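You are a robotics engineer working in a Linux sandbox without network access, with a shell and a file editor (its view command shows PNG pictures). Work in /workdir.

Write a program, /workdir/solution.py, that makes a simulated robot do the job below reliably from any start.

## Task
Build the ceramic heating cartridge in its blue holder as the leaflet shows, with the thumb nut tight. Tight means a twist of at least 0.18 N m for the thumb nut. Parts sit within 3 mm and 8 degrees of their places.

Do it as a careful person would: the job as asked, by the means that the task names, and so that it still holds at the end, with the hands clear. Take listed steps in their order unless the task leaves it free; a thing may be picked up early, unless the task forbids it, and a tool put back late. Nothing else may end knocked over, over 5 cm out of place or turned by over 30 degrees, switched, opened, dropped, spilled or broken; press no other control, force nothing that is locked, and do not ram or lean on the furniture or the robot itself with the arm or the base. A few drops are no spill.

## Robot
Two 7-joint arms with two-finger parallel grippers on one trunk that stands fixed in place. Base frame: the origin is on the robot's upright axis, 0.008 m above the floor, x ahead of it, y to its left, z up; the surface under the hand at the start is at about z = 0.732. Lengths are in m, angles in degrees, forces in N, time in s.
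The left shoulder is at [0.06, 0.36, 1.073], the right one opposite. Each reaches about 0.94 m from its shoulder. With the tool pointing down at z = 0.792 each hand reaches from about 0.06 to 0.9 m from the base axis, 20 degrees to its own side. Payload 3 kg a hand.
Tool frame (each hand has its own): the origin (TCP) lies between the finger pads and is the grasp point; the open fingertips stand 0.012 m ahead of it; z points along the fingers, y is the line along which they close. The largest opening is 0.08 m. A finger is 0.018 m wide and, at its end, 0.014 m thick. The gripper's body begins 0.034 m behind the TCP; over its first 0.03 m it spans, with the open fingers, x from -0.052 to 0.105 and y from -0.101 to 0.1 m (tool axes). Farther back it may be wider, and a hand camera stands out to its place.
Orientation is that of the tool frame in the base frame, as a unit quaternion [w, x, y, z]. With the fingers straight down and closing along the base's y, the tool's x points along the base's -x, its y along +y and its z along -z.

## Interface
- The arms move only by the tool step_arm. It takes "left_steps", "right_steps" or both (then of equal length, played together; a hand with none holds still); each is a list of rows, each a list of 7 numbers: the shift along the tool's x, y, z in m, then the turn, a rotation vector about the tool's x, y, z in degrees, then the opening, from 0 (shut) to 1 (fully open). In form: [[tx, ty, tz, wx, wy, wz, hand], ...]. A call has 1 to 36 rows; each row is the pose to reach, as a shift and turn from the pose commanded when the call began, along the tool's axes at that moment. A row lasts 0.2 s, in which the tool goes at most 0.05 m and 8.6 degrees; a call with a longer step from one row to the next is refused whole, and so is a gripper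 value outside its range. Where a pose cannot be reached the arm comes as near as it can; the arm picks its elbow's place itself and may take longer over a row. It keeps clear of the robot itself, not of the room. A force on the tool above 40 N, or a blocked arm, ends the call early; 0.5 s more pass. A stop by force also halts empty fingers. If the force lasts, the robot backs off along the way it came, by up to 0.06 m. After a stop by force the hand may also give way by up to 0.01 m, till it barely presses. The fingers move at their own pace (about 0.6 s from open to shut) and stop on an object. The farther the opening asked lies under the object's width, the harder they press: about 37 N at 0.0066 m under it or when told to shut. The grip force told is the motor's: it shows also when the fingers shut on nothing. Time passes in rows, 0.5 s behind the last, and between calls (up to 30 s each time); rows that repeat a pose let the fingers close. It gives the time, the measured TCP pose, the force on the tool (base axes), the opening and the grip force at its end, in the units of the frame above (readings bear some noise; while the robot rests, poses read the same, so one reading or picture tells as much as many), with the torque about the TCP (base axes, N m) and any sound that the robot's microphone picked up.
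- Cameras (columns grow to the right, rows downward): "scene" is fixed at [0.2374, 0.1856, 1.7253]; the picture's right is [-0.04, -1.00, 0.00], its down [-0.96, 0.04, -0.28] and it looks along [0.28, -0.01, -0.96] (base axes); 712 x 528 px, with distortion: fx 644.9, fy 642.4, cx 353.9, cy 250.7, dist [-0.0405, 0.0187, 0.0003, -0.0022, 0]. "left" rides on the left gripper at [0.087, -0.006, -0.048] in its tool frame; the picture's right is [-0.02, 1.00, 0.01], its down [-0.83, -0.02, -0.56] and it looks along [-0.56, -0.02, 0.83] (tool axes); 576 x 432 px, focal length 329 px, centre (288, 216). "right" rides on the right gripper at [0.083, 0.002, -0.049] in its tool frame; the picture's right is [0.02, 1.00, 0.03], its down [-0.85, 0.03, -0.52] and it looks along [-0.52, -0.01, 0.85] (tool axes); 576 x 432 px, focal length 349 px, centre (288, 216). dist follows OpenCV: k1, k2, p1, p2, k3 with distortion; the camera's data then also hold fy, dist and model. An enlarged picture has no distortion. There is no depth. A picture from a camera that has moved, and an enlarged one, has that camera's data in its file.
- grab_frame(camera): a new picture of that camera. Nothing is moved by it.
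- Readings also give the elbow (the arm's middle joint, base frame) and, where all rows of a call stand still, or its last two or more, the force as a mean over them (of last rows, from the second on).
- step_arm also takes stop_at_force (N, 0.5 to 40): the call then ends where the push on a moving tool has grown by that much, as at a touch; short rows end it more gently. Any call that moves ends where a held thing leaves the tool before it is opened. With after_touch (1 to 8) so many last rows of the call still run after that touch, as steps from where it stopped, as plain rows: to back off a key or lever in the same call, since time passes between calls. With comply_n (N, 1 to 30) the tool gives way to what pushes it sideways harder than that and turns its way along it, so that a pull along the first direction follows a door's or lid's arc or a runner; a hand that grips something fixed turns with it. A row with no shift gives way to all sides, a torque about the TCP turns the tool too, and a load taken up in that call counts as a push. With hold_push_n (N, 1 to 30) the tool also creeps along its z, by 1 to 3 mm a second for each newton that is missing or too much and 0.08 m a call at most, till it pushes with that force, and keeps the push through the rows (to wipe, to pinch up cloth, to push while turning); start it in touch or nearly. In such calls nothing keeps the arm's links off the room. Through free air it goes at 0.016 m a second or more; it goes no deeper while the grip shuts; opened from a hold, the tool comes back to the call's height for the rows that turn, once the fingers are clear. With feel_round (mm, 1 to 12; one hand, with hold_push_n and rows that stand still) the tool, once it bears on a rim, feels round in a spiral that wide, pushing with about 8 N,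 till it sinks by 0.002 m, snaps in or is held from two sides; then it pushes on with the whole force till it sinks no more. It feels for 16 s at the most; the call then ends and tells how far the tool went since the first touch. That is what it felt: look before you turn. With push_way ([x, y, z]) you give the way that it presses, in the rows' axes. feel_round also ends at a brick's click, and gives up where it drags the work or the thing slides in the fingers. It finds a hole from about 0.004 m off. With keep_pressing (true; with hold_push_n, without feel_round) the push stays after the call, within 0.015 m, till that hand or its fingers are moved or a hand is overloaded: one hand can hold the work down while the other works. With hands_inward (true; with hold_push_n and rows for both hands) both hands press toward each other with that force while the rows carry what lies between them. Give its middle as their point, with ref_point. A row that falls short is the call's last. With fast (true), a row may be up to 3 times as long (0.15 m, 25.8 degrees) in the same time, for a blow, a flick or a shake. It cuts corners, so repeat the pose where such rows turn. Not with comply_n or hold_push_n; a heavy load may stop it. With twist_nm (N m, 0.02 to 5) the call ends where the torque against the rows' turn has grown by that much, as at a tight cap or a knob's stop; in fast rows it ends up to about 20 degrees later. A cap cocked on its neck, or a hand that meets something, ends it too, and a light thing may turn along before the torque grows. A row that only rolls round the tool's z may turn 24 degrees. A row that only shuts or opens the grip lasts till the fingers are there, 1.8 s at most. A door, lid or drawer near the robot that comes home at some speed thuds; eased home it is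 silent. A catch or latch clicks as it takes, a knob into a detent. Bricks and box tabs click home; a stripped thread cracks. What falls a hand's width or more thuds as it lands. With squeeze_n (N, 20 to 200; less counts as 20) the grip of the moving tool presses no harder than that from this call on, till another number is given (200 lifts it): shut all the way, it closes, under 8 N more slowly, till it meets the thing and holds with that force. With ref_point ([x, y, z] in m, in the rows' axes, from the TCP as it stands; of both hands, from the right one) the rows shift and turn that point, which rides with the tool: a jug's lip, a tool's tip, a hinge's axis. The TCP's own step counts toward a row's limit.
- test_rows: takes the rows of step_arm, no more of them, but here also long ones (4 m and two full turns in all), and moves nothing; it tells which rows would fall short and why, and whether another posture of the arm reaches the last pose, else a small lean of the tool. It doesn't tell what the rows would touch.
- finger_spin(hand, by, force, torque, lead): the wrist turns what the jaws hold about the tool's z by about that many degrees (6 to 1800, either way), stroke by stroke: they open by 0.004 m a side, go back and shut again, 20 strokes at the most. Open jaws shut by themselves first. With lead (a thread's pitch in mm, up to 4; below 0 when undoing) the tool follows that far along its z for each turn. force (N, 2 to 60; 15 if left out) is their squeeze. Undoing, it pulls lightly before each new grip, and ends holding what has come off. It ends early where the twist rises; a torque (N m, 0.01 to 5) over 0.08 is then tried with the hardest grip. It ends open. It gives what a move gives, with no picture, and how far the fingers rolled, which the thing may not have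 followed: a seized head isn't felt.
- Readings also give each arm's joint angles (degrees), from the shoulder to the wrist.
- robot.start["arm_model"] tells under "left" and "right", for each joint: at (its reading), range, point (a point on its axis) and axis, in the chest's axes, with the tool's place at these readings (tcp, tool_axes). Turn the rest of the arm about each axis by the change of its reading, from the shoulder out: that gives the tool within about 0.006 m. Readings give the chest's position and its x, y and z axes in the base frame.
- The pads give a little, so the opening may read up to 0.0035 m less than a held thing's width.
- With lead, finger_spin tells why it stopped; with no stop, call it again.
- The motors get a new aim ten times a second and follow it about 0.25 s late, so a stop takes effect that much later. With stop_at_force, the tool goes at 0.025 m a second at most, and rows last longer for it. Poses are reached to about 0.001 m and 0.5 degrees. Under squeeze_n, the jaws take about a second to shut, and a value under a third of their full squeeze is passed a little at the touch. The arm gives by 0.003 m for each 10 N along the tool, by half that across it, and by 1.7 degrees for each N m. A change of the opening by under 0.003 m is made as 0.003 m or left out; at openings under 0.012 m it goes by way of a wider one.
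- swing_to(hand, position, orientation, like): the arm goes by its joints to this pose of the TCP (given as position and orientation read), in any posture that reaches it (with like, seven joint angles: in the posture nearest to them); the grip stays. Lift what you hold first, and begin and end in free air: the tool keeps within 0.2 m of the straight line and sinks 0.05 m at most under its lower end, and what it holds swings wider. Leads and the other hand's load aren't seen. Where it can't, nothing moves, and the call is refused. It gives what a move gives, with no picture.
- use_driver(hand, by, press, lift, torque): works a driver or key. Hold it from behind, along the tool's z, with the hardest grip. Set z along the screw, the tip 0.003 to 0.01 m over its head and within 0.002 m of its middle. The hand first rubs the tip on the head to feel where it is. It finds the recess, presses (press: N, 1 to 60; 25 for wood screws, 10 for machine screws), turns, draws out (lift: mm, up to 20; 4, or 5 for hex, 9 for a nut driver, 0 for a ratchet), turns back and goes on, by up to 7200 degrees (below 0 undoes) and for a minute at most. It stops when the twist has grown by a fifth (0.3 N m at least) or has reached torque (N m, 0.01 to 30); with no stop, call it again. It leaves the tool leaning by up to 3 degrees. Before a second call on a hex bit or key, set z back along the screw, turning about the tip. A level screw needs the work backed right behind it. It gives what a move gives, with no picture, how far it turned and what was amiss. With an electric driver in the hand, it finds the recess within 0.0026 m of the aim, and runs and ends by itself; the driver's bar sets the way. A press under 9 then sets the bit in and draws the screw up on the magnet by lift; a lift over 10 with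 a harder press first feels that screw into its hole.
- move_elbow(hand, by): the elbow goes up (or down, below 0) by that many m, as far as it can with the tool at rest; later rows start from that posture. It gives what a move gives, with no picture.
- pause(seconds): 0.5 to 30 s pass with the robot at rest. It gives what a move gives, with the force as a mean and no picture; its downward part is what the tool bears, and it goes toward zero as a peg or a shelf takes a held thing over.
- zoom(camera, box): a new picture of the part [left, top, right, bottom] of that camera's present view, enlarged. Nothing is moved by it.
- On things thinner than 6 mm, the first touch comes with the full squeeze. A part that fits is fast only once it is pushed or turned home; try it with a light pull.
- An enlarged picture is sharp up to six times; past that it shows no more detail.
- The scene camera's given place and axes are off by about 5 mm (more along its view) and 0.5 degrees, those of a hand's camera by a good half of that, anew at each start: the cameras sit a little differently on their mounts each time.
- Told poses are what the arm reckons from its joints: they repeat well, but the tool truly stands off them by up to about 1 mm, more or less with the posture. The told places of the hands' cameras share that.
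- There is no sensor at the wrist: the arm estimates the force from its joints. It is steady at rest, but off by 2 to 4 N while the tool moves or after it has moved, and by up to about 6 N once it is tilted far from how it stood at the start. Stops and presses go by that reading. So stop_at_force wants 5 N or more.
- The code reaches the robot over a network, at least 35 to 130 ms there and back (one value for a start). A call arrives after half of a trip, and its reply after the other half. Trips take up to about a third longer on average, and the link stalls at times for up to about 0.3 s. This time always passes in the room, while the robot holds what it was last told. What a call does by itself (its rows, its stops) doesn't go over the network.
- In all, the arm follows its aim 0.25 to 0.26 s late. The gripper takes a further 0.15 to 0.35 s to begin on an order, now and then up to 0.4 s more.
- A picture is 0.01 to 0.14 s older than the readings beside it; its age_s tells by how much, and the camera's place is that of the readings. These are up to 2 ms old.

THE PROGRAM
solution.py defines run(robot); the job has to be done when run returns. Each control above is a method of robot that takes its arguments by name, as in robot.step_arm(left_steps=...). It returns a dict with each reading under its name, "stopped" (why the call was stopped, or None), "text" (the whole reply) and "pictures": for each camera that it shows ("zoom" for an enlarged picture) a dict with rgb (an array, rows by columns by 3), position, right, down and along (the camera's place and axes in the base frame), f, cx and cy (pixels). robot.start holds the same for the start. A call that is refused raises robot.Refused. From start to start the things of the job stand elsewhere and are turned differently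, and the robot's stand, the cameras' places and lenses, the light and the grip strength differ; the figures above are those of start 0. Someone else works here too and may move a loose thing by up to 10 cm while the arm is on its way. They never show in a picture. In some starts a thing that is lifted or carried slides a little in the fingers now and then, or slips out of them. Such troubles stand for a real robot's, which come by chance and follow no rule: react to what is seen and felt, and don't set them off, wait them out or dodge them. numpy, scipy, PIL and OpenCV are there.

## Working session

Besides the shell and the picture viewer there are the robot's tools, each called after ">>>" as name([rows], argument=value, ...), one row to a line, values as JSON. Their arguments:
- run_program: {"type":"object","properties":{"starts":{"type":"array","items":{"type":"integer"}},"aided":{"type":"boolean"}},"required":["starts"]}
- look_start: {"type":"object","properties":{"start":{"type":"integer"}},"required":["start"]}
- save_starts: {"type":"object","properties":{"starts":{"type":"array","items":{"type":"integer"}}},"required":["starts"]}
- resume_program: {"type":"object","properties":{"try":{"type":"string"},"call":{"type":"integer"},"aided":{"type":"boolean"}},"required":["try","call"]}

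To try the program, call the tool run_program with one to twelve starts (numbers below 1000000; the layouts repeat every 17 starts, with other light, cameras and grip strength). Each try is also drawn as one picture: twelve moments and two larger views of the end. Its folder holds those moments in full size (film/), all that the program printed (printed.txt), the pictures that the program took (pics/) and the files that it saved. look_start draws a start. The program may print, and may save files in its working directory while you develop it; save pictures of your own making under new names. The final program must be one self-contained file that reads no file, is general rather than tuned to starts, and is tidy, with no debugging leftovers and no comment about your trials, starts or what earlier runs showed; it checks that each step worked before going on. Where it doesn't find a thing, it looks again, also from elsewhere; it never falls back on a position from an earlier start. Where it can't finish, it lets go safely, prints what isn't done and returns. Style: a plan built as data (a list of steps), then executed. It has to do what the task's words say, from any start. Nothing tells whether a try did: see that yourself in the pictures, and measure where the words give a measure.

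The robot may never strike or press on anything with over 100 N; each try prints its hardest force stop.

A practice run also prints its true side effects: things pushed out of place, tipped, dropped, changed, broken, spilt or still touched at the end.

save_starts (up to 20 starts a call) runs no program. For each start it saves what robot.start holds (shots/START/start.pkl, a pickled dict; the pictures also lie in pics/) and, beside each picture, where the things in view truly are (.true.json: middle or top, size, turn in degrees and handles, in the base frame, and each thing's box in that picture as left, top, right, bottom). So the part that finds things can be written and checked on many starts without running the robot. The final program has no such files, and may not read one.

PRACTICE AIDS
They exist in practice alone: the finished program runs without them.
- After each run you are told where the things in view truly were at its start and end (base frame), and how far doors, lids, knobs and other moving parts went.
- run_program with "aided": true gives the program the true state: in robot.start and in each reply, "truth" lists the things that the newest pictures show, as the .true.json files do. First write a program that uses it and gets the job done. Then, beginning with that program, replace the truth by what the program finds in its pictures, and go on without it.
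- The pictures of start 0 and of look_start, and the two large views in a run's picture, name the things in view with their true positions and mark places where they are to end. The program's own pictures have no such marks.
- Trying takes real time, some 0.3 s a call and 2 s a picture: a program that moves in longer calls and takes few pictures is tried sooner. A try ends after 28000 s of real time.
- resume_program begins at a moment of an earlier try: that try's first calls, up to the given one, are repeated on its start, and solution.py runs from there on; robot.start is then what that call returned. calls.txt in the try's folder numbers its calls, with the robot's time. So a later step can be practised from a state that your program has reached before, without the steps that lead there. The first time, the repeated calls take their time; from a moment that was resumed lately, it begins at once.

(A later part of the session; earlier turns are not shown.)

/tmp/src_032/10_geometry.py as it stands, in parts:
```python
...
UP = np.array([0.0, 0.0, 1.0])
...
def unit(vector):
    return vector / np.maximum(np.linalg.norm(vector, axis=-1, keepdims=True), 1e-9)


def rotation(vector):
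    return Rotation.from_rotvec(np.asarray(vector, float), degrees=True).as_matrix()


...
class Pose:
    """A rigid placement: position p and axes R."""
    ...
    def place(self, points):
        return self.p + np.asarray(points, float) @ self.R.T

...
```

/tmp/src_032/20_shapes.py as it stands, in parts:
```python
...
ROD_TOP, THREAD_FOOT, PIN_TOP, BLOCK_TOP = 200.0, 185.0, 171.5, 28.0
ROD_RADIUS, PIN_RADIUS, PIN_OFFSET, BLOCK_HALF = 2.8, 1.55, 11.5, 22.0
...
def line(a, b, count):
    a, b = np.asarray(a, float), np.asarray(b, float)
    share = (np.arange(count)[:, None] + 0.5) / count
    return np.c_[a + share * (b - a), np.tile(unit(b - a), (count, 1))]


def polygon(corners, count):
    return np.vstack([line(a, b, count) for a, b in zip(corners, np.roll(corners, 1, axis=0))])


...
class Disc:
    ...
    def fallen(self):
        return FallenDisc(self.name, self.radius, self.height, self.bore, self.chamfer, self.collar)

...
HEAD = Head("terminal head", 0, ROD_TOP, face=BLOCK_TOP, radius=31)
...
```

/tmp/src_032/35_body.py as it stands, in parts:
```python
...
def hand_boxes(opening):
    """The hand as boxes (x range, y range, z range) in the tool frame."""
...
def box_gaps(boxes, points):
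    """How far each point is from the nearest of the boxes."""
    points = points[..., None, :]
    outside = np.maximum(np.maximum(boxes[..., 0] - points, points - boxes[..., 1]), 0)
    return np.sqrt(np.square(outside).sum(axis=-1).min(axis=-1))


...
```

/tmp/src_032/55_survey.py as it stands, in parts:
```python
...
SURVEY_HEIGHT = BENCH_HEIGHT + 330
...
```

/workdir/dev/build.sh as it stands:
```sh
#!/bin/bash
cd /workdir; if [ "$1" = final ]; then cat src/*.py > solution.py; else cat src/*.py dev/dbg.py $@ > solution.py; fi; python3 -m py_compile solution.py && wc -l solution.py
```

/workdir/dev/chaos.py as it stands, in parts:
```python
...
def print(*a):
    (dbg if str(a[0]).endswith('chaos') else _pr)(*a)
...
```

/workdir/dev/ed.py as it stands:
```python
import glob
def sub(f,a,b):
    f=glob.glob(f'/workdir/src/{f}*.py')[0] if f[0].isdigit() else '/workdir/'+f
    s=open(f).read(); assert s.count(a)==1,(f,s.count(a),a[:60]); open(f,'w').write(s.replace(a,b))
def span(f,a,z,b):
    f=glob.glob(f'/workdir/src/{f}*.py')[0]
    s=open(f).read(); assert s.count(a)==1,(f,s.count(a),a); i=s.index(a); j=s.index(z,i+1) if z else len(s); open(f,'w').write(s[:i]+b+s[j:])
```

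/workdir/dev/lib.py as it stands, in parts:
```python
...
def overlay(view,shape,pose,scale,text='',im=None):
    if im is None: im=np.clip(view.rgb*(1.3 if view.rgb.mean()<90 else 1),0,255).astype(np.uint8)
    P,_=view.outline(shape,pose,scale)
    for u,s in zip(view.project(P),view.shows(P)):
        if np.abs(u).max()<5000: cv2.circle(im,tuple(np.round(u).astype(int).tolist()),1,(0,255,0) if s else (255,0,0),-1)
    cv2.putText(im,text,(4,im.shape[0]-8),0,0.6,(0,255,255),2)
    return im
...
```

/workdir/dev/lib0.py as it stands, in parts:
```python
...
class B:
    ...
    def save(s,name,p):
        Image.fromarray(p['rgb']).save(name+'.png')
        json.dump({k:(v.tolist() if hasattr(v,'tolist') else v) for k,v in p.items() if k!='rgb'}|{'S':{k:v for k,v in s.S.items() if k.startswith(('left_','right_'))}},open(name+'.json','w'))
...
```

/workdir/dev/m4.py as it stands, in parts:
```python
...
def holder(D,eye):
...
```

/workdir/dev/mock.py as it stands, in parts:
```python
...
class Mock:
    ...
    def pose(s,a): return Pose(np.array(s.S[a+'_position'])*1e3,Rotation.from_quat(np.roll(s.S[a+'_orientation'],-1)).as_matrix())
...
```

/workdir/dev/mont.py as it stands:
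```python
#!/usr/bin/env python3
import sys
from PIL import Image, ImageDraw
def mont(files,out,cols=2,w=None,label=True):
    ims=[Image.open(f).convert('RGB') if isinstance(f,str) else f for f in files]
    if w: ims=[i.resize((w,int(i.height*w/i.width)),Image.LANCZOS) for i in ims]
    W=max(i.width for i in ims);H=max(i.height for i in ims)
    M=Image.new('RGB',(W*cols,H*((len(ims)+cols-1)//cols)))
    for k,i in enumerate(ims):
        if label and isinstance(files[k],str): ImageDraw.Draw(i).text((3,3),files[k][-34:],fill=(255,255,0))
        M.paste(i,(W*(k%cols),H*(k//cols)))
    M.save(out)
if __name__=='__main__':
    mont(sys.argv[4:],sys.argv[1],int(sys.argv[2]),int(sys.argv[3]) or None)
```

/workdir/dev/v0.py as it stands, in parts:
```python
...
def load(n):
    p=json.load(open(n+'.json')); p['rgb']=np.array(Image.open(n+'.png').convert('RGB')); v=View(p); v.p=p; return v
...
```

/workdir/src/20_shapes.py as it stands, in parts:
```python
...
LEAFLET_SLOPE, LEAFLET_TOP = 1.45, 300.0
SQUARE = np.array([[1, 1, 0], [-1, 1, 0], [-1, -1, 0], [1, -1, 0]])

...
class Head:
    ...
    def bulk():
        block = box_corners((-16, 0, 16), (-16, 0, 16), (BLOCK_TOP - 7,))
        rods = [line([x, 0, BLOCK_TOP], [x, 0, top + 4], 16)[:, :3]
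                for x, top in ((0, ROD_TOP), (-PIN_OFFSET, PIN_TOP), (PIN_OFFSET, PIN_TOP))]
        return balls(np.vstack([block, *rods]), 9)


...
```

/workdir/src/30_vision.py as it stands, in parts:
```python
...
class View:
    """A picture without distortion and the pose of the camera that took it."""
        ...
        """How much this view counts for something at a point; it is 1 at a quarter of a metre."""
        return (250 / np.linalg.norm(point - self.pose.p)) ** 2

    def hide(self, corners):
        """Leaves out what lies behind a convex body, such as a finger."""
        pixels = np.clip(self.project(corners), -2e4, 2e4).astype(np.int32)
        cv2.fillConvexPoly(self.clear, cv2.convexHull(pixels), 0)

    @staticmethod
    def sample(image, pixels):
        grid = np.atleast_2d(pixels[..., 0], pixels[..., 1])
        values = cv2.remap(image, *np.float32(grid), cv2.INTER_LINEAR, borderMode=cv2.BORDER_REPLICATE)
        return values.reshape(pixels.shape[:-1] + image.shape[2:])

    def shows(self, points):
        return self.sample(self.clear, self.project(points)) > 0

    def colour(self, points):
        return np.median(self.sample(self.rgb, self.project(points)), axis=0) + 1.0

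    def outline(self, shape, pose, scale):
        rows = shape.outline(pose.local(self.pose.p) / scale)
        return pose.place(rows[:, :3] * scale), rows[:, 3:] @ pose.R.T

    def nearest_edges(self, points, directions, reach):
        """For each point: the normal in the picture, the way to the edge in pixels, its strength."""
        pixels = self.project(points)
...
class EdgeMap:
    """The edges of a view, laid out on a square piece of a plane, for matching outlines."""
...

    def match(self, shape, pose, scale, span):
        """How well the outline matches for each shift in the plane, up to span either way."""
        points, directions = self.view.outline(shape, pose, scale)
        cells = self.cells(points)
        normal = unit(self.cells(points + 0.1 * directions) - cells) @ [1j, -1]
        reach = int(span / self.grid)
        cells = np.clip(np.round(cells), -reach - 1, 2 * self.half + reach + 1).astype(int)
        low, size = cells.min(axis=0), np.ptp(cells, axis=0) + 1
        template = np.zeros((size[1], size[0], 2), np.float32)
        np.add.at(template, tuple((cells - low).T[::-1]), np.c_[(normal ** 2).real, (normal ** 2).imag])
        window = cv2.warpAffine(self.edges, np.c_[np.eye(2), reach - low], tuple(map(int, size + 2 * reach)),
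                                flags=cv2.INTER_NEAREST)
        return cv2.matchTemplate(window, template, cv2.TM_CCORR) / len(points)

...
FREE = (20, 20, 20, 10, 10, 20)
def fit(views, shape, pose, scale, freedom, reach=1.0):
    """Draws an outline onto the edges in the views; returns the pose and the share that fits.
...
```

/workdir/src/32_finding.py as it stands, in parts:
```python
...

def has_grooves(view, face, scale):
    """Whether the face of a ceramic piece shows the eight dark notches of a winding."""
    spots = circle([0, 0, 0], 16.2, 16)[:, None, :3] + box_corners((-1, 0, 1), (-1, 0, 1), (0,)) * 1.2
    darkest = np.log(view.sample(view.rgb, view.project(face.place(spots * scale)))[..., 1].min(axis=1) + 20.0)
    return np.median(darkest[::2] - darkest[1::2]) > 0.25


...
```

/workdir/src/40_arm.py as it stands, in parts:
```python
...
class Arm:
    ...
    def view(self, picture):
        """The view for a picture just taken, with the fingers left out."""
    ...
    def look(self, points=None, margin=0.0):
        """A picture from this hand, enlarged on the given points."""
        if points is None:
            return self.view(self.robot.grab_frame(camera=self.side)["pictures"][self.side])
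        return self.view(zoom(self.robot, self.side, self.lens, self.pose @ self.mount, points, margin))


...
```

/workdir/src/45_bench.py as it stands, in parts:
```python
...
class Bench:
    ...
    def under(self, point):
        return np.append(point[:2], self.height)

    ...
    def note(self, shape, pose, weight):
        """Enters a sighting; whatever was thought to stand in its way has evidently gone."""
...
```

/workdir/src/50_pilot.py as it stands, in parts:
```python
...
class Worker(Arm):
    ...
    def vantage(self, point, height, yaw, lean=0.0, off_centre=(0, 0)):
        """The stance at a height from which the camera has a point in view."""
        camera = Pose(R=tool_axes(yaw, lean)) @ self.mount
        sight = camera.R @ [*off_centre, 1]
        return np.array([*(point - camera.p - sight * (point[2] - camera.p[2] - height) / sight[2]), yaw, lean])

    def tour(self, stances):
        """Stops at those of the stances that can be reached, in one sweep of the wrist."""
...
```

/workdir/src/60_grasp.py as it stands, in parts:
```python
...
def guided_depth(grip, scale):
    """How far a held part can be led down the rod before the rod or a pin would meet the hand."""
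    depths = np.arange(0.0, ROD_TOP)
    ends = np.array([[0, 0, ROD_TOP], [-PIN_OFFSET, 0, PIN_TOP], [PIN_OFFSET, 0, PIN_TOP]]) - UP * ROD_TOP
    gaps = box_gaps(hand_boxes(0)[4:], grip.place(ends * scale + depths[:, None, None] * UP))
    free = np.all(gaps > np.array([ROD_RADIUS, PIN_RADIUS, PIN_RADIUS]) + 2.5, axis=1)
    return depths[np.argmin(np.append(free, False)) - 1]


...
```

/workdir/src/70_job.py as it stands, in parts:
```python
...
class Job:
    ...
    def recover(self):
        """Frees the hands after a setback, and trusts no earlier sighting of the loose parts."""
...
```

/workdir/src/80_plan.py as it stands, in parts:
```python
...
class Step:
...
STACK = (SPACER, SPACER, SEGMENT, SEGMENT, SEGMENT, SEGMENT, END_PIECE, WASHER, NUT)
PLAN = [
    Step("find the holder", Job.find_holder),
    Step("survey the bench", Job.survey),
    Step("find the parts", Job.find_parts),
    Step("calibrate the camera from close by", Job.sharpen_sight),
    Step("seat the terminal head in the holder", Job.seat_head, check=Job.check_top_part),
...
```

```bash
cd /workdir && cat > dev/t8.py <<'EOF'

import glob as _glob
def _state(job):
    b=job.bench; a=job.arm
    Ss=[_pk.load(open(f,'rb')) for f in sorted(_glob.glob('/workdir/runs/03[68]_*/state.pkl')+_glob.glob('/workdir/dev/states/*.pkl'))]
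    S=min(Ss,key=lambda S:np.linalg.norm(S['mount'][0][0][0]-a.told_mount.p))
    b.height,b.scale,b.holder,b.fixtures=S['height'],S['scale'],Pose(*S['holder']),S['fixtures']; b.left_edge,b.front_edge=S['edges']
    for n,p in S['loose']:
        if n!='terminal head': b.note(next(s for s in STACK if s.name==n),Pose(*p),1)
    a.mount_error=Pose(*S['mount'][0][1]); a.calibrated=True
    b.fallen.add(HEAD); b.unsettled=b.under(a.pose.p); job.recover()
EOF
cat > dev/t8a.py <<'EOF'
def _views(job):
    a,b=job.arm,job.bench; out=[]
    for _ in a.tour([a.vantage(b.unsettled+UP*30,SURVEY_HEIGHT,yaw,10) for yaw in range(0,360,60)]):
        v=a.look(); out.append(dict(png=cv2.imencode('.png',v.rgb)[1],f=v.focal,c=v.centre,p=v.pose.p,R=v.pose.R,clear=np.packbits(v.clear)))
    _pk.dump(dict(views=out,place=b.unsettled,scale=b.scale,holder=(b.holder.p,b.holder.R),truth=DBG.get('truth')),open('headviews.pkl','wb'))
PLAN[:]=[Step('state',_state),Step('views',_views)]
EOF
dev/build.sh dev/t8.py dev/t8a.py; cat dev/lib.py | head -30
```

```text
2026 solution.py
import glob,pickle,sys,time
exec(''.join(open(f).read() for f in sorted(glob.glob('/workdir/src/*.py'))))
from PIL import Image
KINDS=(HEAD,SEGMENT,END_PIECE,SPACER,NUT,WASHER)
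sys.path.insert(0,'/workdir/dev')
from mont import mont
np.set_printoptions(precision=2,suppress=True,linewidth=200)
Pose.__repr__=lambda s:f"<{s.p.round(2)} yaw {s.yaw:.1f} z {s.R[:,2].round(3)}>"
def data(s): return pickle.load(open(sorted(glob.glob(f'/workdir/runs/*_start{s}/data.pkl'))[-1],'rb'))
def mkview(rec,err=None):
    pic,p,R,w=rec[:4]; v=View(pic,camera_pose(pic)@(err or Pose())); P=Pose(p,R)
    for side in (-1,1):
        inner=side*(w/2-.5)
        v.hide(P.place(np.vstack([box_corners((-10,10),(inner,inner+side*16),(-9,13)),box_corners((-12,12),(inner+side*8,inner+side*30),(-36,))])))
    return v
def overlay(view,shape,pose,scale,text='',im=None):
    if im is None: im=np.clip(view.rgb*(1.3 if view.rgb.mean()<90 else 1),0,255).astype(np.uint8)
    P,_=view.outline(shape,pose,scale)
    for u,s in zip(view.project(P),view.shows(P)):
        if np.abs(u).max()<5000: cv2.circle(im,tuple(np.round(u).astype(int).tolist()),1,(0,255,0) if s else (255,0,0),-1)
    cv2.putText(im,text,(4,im.shape[0]-8),0,0.6,(0,255,255),2)
    return im
def recs(run):
    """the recognise calls of a run: (n, view, place, scale)"""
    import re,json,os
    d=f'/workdir/runs/{run}/'
    if os.path.exists(d+'recs.pkl'):
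        f=open(d+'recs.pkl','rb')
        while f.peek(1):
            c=pickle.load(f); v=View(dict(rgb=cv2.imdecode(c['png'],1),f=c['f'],cx=c['c'][0]+.5,cy=c['c'][1]+.5),Pose(c['p'],c['R']))
```

>>> resume_program(try="038_start141", call=199, aided=true)

```text
start 141: the program ran to its end; ended at 209 s after 15 calls; force stops 0; side effects: none; picture: runs/039_start141/film.png
truly, at the start (base frame, m): terminal head middle [0.666, 0.293, 0.845], turned -27.0 degrees; white spacer middle [0.599, 0.027, 0.758], turned 140.0 degrees; white spacer middle [0.472, 0.362, 0.758], turned -71.0 degrees; wound segment middle [0.36, -0.082, 0.758], turned -65.0 degrees; wound segment middle [0.564, -0.033, 0.758], turned -3.0 degrees; wound segment middle [0.566, 0.36, 0.758], turned -144.0 degrees; wound segment middle [0.695, 0.112, 0.758], turned -52.0 degrees; brown end piece middle [0.735, 0.378, 0.756], turned -151.0 degrees; thick washer middle [0.659, -0.043, 0.751], turned 167.0 degrees; thumb nut middle [0.406, 0.13, 0.756], turned 48.0 degrees; copper short element middle [0.762, -0.276, 0.815], turned -96.0 degrees; cartridge leaflet middle [0.871, 0.03, 0.872], turned -90.0 degrees; small boiler middle [0.664, -0.468, 0.825], turned -96.0 degrees
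truly, at the end (base frame, m): terminal head middle [0.593, 0.184, 0.865], turned -89.0 degrees; white spacer middle [0.599, 0.027, 0.758], turned 140.0 degrees; white spacer middle [0.472, 0.362, 0.758], turned -71.0 degrees; wound segment middle [0.36, -0.082, 0.758], turned -65.0 degrees; wound segment middle [0.564, -0.033, 0.758], turned -3.0 degrees; wound segment middle [0.566, 0.36, 0.758], turned -144.0 degrees; wound segment middle [0.695, 0.112, 0.758], turned -52.0 degrees; brown end piece middle [0.735, 0.378, 0.756], turned -151.0 degrees; thick washer middle [0.659, -0.043, 0.751], turned 167.0 degrees; thumb nut middle [0.406, 0.13, 0.756], turned 48.0 degrees; round cover middle [0.653, -0.467, 0.918], turned -96.0 degrees; cartridge leaflet middle [0.871, 0.03, 0.872], turned -90.0 degrees; small boiler middle [0.664, -0.468, 0.825], turned -96.0 degrees; copper short element middle [0.762, -0.276, 0.815], turned -96.0 degrees
```

>>> resume_program(try="036_start1002", call=130, aided=true)

```text
start 1002: the program ran to its end; ended at 151 s after 16 calls; force stops 0; side effects: none; picture: runs/040_start1002/film.png
truly, at the start (base frame, m): terminal head middle [0.775, 0.106, 0.834], turned 85.0 degrees; white spacer middle [0.636, 0.204, 0.746], turned -118.0 degrees; white spacer middle [0.402, 0.005, 0.746], turned 81.0 degrees; wound segment middle [0.6, -0.057, 0.746], turned 14.0 degrees; wound segment middle [0.523, 0.101, 0.746], turned 127.0 degrees; wound segment middle [0.799, -0.183, 0.746], turned -45.0 degrees; wound segment middle [0.457, 0.15, 0.746], turned -34.0 degrees; brown end piece middle [0.723, 0.026, 0.745], turned 140.0 degrees; thick washer middle [0.507, -0.144, 0.74], turned 65.0 degrees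; thumb nut middle [0.582, 0.336, 0.745], turned 164.0 degrees; copper short element middle [0.771, -0.385, 0.803], turned -98.0 degrees; round cover middle [0.653, -0.57, 0.905], turned -98.0 degrees; small boiler middle [0.664, -0.571, 0.813], turned -98.0 degrees
truly, at the end (base frame, m): terminal head middle [0.781, 0.084, 0.768], turned 91.0 degrees; white spacer middle [0.636, 0.204, 0.746], turned -118.0 degrees; white spacer middle [0.402, 0.005, 0.746], turned 81.0 degrees; wound segment middle [0.6, -0.057, 0.746], turned 14.0 degrees; wound segment middle [0.523, 0.101, 0.746], turned 127.0 degrees; wound segment middle [0.799, -0.183, 0.746], turned -45.0 degrees; wound segment middle [0.457, 0.15, 0.746], turned -34.0 degrees; brown end piece middle [0.723, 0.026, 0.745], turned 140.0 degrees; thick washer middle [0.507, -0.144, 0.74], turned 65.0 degrees; thumb nut middle [0.582, 0.336, 0.745], turned 164.0 degrees; round cover middle [0.653, -0.57, 0.905], turned -98.0 degrees; small boiler middle [0.664, -0.571, 0.813], turned -98.0 degrees; cartridge leaflet middle [0.941, 0.033, 0.859], turned -98.0 degrees; copper short element middle [0.771, -0.385, 0.803], turned -98.0 degrees
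```

>>> resume_program(try="036_start1003", call=135, aided=true)

```text
start 1003: the program ran to its end; ended at 175 s after 16 calls; force stops 0; side effects: none; picture: runs/041_start1003/film.png
truly, at the start (base frame, m): terminal head middle [0.581, 0.374, 0.832], turned 145.0 degrees; white spacer middle [0.455, 0.036, 0.743], turned -6.0 degrees; white spacer middle [0.549, -0.019, 0.743], turned -20.0 degrees; wound segment middle [0.642, 0.276, 0.743], turned -119.0 degrees; wound segment middle [0.456, 0.297, 0.743], turned -61.0 degrees; wound segment middle [0.594, 0.135, 0.743], turned -146.0 degrees; wound segment middle [0.675, 0.063, 0.743], turned 99.0 degrees; brown end piece middle [0.417, 0.139, 0.741], turned 7.0 degrees; thick washer middle [0.763, -0.013, 0.736], turned 139.0 degrees; thumb nut middle [0.679, 0.159, 0.741], turned 83.0 degrees; copper short element middle [0.776, -0.207, 0.798], turned -88.0 degrees; round cover middle [0.694, -0.411, 0.898], turned -88.0 degrees; cartridge leaflet middle [0.851, 0.294, 0.868], turned -84.0 degrees
truly, at the end (base frame, m): terminal head middle [0.517, 0.428, 0.749], turned -77.0 degrees; white spacer middle [0.455, 0.036, 0.743], turned -6.0 degrees; white spacer middle [0.549, -0.019, 0.743], turned -20.0 degrees; wound segment middle [0.642, 0.276, 0.743], turned -119.0 degrees; wound segment middle [0.456, 0.297, 0.743], turned -61.0 degrees; wound segment middle [0.594, 0.135, 0.743], turned -146.0 degrees; wound segment middle [0.675, 0.063, 0.743], turned 99.0 degrees; brown end piece middle [0.417, 0.139, 0.741], turned 7.0 degrees; thick washer middle [0.763, -0.013, 0.736], turned 139.0 degrees; thumb nut middle [0.679, 0.159, 0.741], turned 83.0 degrees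; round cover middle [0.694, -0.411, 0.898], turned -88.0 degrees; cartridge leaflet middle [0.851, 0.294, 0.868], turned -84.0 degrees; small boiler middle [0.705, -0.41, 0.808], turned -88.0 degrees
```

>>> resume_program(try="036_start1004", call=142, aided=true)

```text
start 1004: the program ran to its end; ended at 176 s after 15 calls; force stops 0; side effects: none; picture: runs/042_start1004/film.png
truly, at the start (base frame, m): terminal head middle [0.487, 0.299, 0.844], turned 32.0 degrees; white spacer middle [0.526, 0.437, 0.749], turned 0.0 degrees; white spacer middle [0.652, 0.352, 0.749], turned -136.0 degrees; wound segment middle [0.445, 0.01, 0.749], turned -142.0 degrees; wound segment middle [0.585, 0.115, 0.749], turned 157.0 degrees; wound segment middle [0.445, 0.42, 0.749], turned -104.0 degrees; wound segment middle [0.631, 0.146, 0.749], turned -117.0 degrees; brown end piece middle [0.588, 0.486, 0.747], turned -3.0 degrees; thick washer middle [0.708, 0.016, 0.742], turned 120.0 degrees; thumb nut middle [0.356, 0.538, 0.747], turned 14.0 degrees; copper short element middle [0.879, -0.063, 0.804], turned -79.0 degrees; round cover middle [0.83, -0.276, 0.904], turned -79.0 degrees; small boiler middle [0.84, -0.274, 0.814], turned -79.0 degrees; cartridge leaflet middle [0.847, 0.398, 0.88], turned -79.0 degrees
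truly, at the end (base frame, m): terminal head middle [0.438, 0.194, 0.756], turned -142.0 degrees; white spacer middle [0.526, 0.437, 0.749], turned 0.0 degrees; white spacer middle [0.652, 0.352, 0.749], turned -136.0 degrees; wound segment middle [0.445, 0.01, 0.749], turned -142.0 degrees; wound segment middle [0.585, 0.115, 0.749], turned 157.0 degrees; wound segment middle [0.445, 0.42, 0.749], turned -104.0 degrees; wound segment middle [0.631, 0.146, 0.749], turned -117.0 degrees; brown end piece middle [0.588, 0.486, 0.747], turned -3.0 degrees; thick washer middle [0.708, 0.016, 0.742], turned 120.0 degrees; thumb nut middle [0.356, 0.538, 0.747], turned 14.0 degrees; cartridge leaflet middle [0.847, 0.398, 0.88], turned -79.0 degrees
```

>>> resume_program(try="036_start1005", call=120, aided=true)

```text
start 1005: the program ran to its end; ended at 159 s after 15 calls; force stops 0; side effects: none; picture: runs/043_start1005/film.png
truly, at the start (base frame, m): terminal head middle [0.452, 0.193, 0.834], turned 123.0 degrees; white spacer middle [0.613, -0.2, 0.742], turned 119.0 degrees; white spacer middle [0.587, 0.015, 0.742], turned 167.0 degrees; wound segment middle [0.416, 0.141, 0.742], turned 167.0 degrees; wound segment middle [0.494, -0.156, 0.742], turned -136.0 degrees; wound segment middle [0.509, 0.124, 0.742], turned -106.0 degrees; wound segment middle [0.651, 0.437, 0.742], turned 6.0 degrees; brown end piece middle [0.691, 0.251, 0.74], turned -175.0 degrees; thick washer middle [0.691, 0.143, 0.735], turned 58.0 degrees; thumb nut middle [0.683, 0.324, 0.74], turned 81.0 degrees; copper short element middle [0.767, -0.294, 0.796], turned -99.0 degrees; small boiler middle [0.657, -0.479, 0.806], turned -99.0 degrees
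truly, at the end (base frame, m): terminal head middle [0.441, 0.145, 0.756], turned 103.0 degrees; white spacer middle [0.613, -0.2, 0.742], turned 119.0 degrees; white spacer middle [0.587, 0.015, 0.742], turned 167.0 degrees; wound segment middle [0.416, 0.141, 0.742], turned 167.0 degrees; wound segment middle [0.494, -0.156, 0.742], turned -136.0 degrees; wound segment middle [0.507, 0.122, 0.742], turned -103.0 degrees; wound segment middle [0.651, 0.437, 0.742], turned 6.0 degrees; brown end piece middle [0.691, 0.251, 0.74], turned -175.0 degrees; thick washer middle [0.691, 0.143, 0.735], turned 58.0 degrees; thumb nut middle [0.683, 0.324, 0.74], turned 81.0 degrees; round cover middle [0.647, -0.477, 0.895], turned -99.0 degrees; small boiler middle [0.657, -0.479, 0.806], turned -99.0 degrees; copper short element middle [0.767, -0.294, 0.796], turned -99.0 degrees
```

>>> resume_program(try="036_start1008", call=179, aided=true)

```text
start 1008: the program ran to its end; ended at 192 s after 15 calls; force stops 0; side effects: none; picture: runs/044_start1008/film.png
truly, at the start (base frame, m): terminal head middle [0.666, 0.293, 0.845], turned -27.0 degrees; white spacer middle [0.599, 0.027, 0.758], turned 140.0 degrees; white spacer middle [0.472, 0.362, 0.758], turned -71.0 degrees; wound segment middle [0.36, -0.082, 0.758], turned -65.0 degrees; wound segment middle [0.564, -0.033, 0.758], turned -3.0 degrees; wound segment middle [0.566, 0.36, 0.758], turned -144.0 degrees; wound segment middle [0.695, 0.112, 0.758], turned -52.0 degrees; brown end piece middle [0.735, 0.378, 0.756], turned -151.0 degrees; thick washer middle [0.659, -0.043, 0.751], turned 167.0 degrees; thumb nut middle [0.406, 0.13, 0.756], turned 48.0 degrees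; copper short element middle [0.762, -0.276, 0.815], turned -96.0 degrees; cartridge leaflet middle [0.871, 0.03, 0.872], turned -90.0 degrees
truly, at the end (base frame, m): terminal head middle [0.602, 0.341, 0.764], turned 86.0 degrees; white spacer middle [0.599, 0.027, 0.758], turned 140.0 degrees; white spacer middle [0.472, 0.362, 0.758], turned -71.0 degrees; wound segment middle [0.36, -0.082, 0.758], turned -65.0 degrees; wound segment middle [0.564, -0.033, 0.758], turned -3.0 degrees; wound segment middle [0.555, 0.359, 0.758], turned -142.0 degrees; wound segment middle [0.695, 0.112, 0.758], turned -52.0 degrees; brown end piece middle [0.735, 0.378, 0.756], turned -151.0 degrees; thick washer middle [0.659, -0.043, 0.751], turned 167.0 degrees; thumb nut middle [0.406, 0.13, 0.756], turned 48.0 degrees; round cover middle [0.653, -0.467, 0.918], turned -96.0 degrees; cartridge leaflet middle [0.871, 0.03, 0.872], turned -90.0 degrees; small boiler middle [0.664, -0.468, 0.825], turned -96.0 degrees; copper short element middle [0.762, -0.276, 0.815], turned -96.0 degrees
```

```bash
cd /workdir && cat > /tmp/e.py <<'EOF'
import sys; sys.path.insert(0,'/workdir/dev')
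from ed import *
sub('20','''    @staticmethod
    def bulk():
        block = box''','''    @staticmethod
    def wire_frame():
        """The lines that show from any side: the block's edges, the rod and the pins."""
        corners = SQUARE * (BLOCK_HALF - 1) + UP
        return np.vstack([polygon(corners, 1), polygon(corners + UP * (BLOCK_TOP - 2), 1),
                          *(line(corner, corner + UP * (BLOCK_TOP - 2), 1) for corner in corners),
                          *(line([x, 0, BLOCK_TOP], [x, 0, top], 6) for x, _, top in TIPS)])

    @staticmethod
    def bulk():
        block = box''')
sub('20','''        rods = [line([x, 0, BLOCK_TOP], [x, 0, top + 4], 16)[:, :3]
                for x, top in ((0, ROD_TOP), (-PIN_OFFSET, PIN_TOP), (PIN_OFFSET, PIN_TOP))]
''','''        rods = [line([x, 0, BLOCK_TOP], [x, 0, top + 4], 16)[:, :3] for x, _, top in TIPS]
''')
sub('20','''SQUARE = np''','''TIPS = np.array([[0, 0, ROD_TOP], [-PIN_OFFSET, 0, PIN_TOP], [PIN_OFFSET, 0, PIN_TOP]])
SQUARE = np''')
sub('60','''    ends = np.array([[0, 0, ROD_TOP], [-PIN_OFFSET, 0, PIN_TOP], [PIN_OFFSET, 0, PIN_TOP]]) - UP * ROD_TOP
    gaps = box_gaps(hand_boxes(0)[4:], grip.place(ends * scale + depths[:, None, None] * UP))
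''','''    gaps = box_gaps(hand_boxes(0)[4:], grip.place((TIPS - UP * ROD_TOP) * scale + depths[:, None, None] * UP))
''')
sub('30','''    def match(self, shape, pose, scale, span):''','''    def agreement(self, points, directions, blur):
        """How strongly the edges within about blur of each point run in its direction."""
        cells = self.cells(points)
        normal = unit(self.cells(points + 0.1 * directions) - cells) @ [1j, -1]
        edges = self.view.sample(cv2.GaussianBlur(self.edges, (0, 0), blur / self.grid), cells)
        return (edges @ [1, -1j] * normal ** 2).real

    def match(self, shape, pose, scale, span):''')
sub('32','''def has_grooves(''','''def find_strayed_head(views, place, scale):
    """The pose of the terminal head near a place, however it has come to rest, and the share that fits.

    Round by round, a swarm of poses closes in on those whose wire frame lies along edges in all views.
    """
    frame, draw = HEAD.wire_frame() * scale, np.random.default_rng(0)
    maps = [EdgeMap(view, view.pose @ Pose(UP * 350), 320, 1.0) for view in views]
    feet = place + draw.uniform([-110, -110, 0], [110, 110, 36], (30000, 3))
    angles = draw.beta([1, 0.5, 1], [1, 0.3, 1], (30000, 3)) * [360, 98, 180]
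    axes = Rotation.from_euler("ZYZ", angles, degrees=True).as_matrix()
    for blur in np.geomspace(9, 1, 16):
        points, directions = (part @ axes.swapaxes(1, 2) for part in np.hsplit(frame, 2))
        scores = sum(edges.agreement(feet[:, None] + points, directions, blur + 1) for edges in maps).sum(axis=1)
        best = np.argsort(-scores)[:150].repeat(50)
        pose, (shifts, turns) = Pose(feet[best[0]], axes[best[0]]), draw.normal(0, blur, (2, len(best), 3))
        feet, axes = feet[best] + shifts, axes[best] @ rotation(turns * [0.4, 0.4, 3])
    return fit(views, HEAD, pose, scale, FREE, 2.5)


def has_grooves(''')
EOF
python3 /tmp/e.py
cat > dev/evhead.py <<'EOF'
exec(open('/workdir/dev/lib.py').read())
ims=[]
for f in sorted(glob.glob('/workdir/runs/*/headviews.pkl')):
    D=pickle.load(open(f,'rb')); V=[]
    for c in D['views']:
        v=View(dict(rgb=cv2.imdecode(c['png'],1),f=c['f'],cx=c['c'][0]+.5,cy=c['c'][1]+.5),Pose(c['p'],c['R'])); v.clear=np.unpackbits(c['clear']).reshape(v.clear.shape); V.append(v)
    T=[t for t in D['truth'] or [] if t['name']=='terminal head']
    rng=np.random.default_rng(1)
    for k in range(int(sys.argv[1])):
        W=V if k==0 else [V[i] for i in rng.permutation(len(V))[:4]]
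        t=time.time(); P,s=find_strayed_head(W,D['place']+(np.r_[rng.uniform(-30,30,2),0] if k else 0),D['scale'])
        print(f[14:27],len(W),P.p.round(1),'off',(P.p-D['place']).round(),'mid',P.place(UP*100*D['scale']).round(),'tilt %.1f'%P.tilt,'pins z %.2f'%abs(P.R[2,0]),'sup %.2f'%s,'%.0fs'%(time.time()-t))
        if k==0:
            for j in (0,len(V)//2): Image.fromarray(overlay(V[j],HEAD,P,D['scale'])).save(f'/tmp/h{len(ims)}.jpg'); ims.append(f'/tmp/h{len(ims)}.jpg')
import os; os.system('python3 /workdir/dev/mont.py /tmp/m.jpg 4 480 '+' '.join(ims))
EOF
python3 dev/evhead.py 3
```

```text
039_start141/ 5 [594.2 184.  765.9] off [10. 12. 19.] mid [594. 184. 864.] tilt 0.1 pins z 0.00 sup 0.86 3s
039_start141/ 4 [594.4 183.9 765.9] off [10. 12. 19.] mid [594. 184. 865.] tilt 0.1 pins z 0.00 sup 0.87 2s
039_start141/ 4 [593.8 184.1 765.8] off [ 9. 12. 19.] mid [594. 184. 864.] tilt 0.0 pins z 0.00 sup 0.89 2s
040_start1002 5 [683.4  81.9 758. ] off [23.  0. 22.] mid [781.  82. 769.] tilt 83.5 pins z 0.99 sup 0.60 3s
040_start1002 4 [683.5  82.  758. ] off [23.  0. 22.] mid [781.  82. 770.] tilt 83.3 pins z 0.99 sup 0.60 2s
040_start1002 4 [683.6  82.  758. ] off [23.  0. 22.] mid [781.  82. 768.] tilt 84.4 pins z 1.00 sup 0.56 2s
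041_start1003 5 [539.3 331.1 752.6] off [-21.  38.  21.] mid [517. 429. 746.] tilt 93.6 pins z 1.00 sup 0.72 3s
041_start1003 4 [539.3 331.  752.3] off [-21.  38.  20.] mid [517. 429. 746.] tilt 93.5 pins z 1.00 sup 0.76 2s
041_start1003 4 [539.2 331.  752.1] off [-21.  37.  20.] mid [517. 429. 746.] tilt 93.3 pins z 1.00 sup 0.73 2s
042_start1004 5 [521.7 258.3 763.3] off [-13. -51.  25.] mid [438. 193. 756.] tilt 94.1 pins z 1.00 sup 0.63 3s
042_start1004 4 [521.8 258.3 763.5] off [-13. -51.  26.] mid [438. 193. 755.] tilt 94.6 pins z 1.00 sup 0.60 2s
042_start1004 4 [521.8 258.2 763.7] off [-13. -51.  26.] mid [437. 195. 754.] tilt 95.0 pins z 1.00 sup 0.59 2s
043_start1005 5 [541.2 167.1 753.1] off [-30.  -6.  22.] mid [441. 144. 756.] tilt 88.6 pins z 1.00 sup 0.50 3s
043_start1005 4 [541.4 166.9 752.2] off [-30.  -6.  21.] mid [441. 144. 755.] tilt 88.5 pins z 1.00 sup 0.49 2s
043_start1005 4 [541.5 167.  752.8] off [-29.  -6.  22.] mid [441. 144. 756.] tilt 88.0 pins z 1.00 sup 0.50 2s
044_start1008 5 [595.3 243.8 773.2] off [-14.  34.  25.] mid [603. 342. 767.] tilt 93.5 pins z 1.00 sup 0.66 3s
044_start1008 4 [595.3 243.9 773.2] off [-14.  34.  25.] mid [603. 342. 767.] tilt 93.4 pins z 1.00 sup 0.68 2s
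044_start1008 4 [595.4 243.7 773.2] off [-14.  34.  25.] mid [603. 342. 767.] tilt 93.5 pins z 1.00 sup 0.65 2s
```

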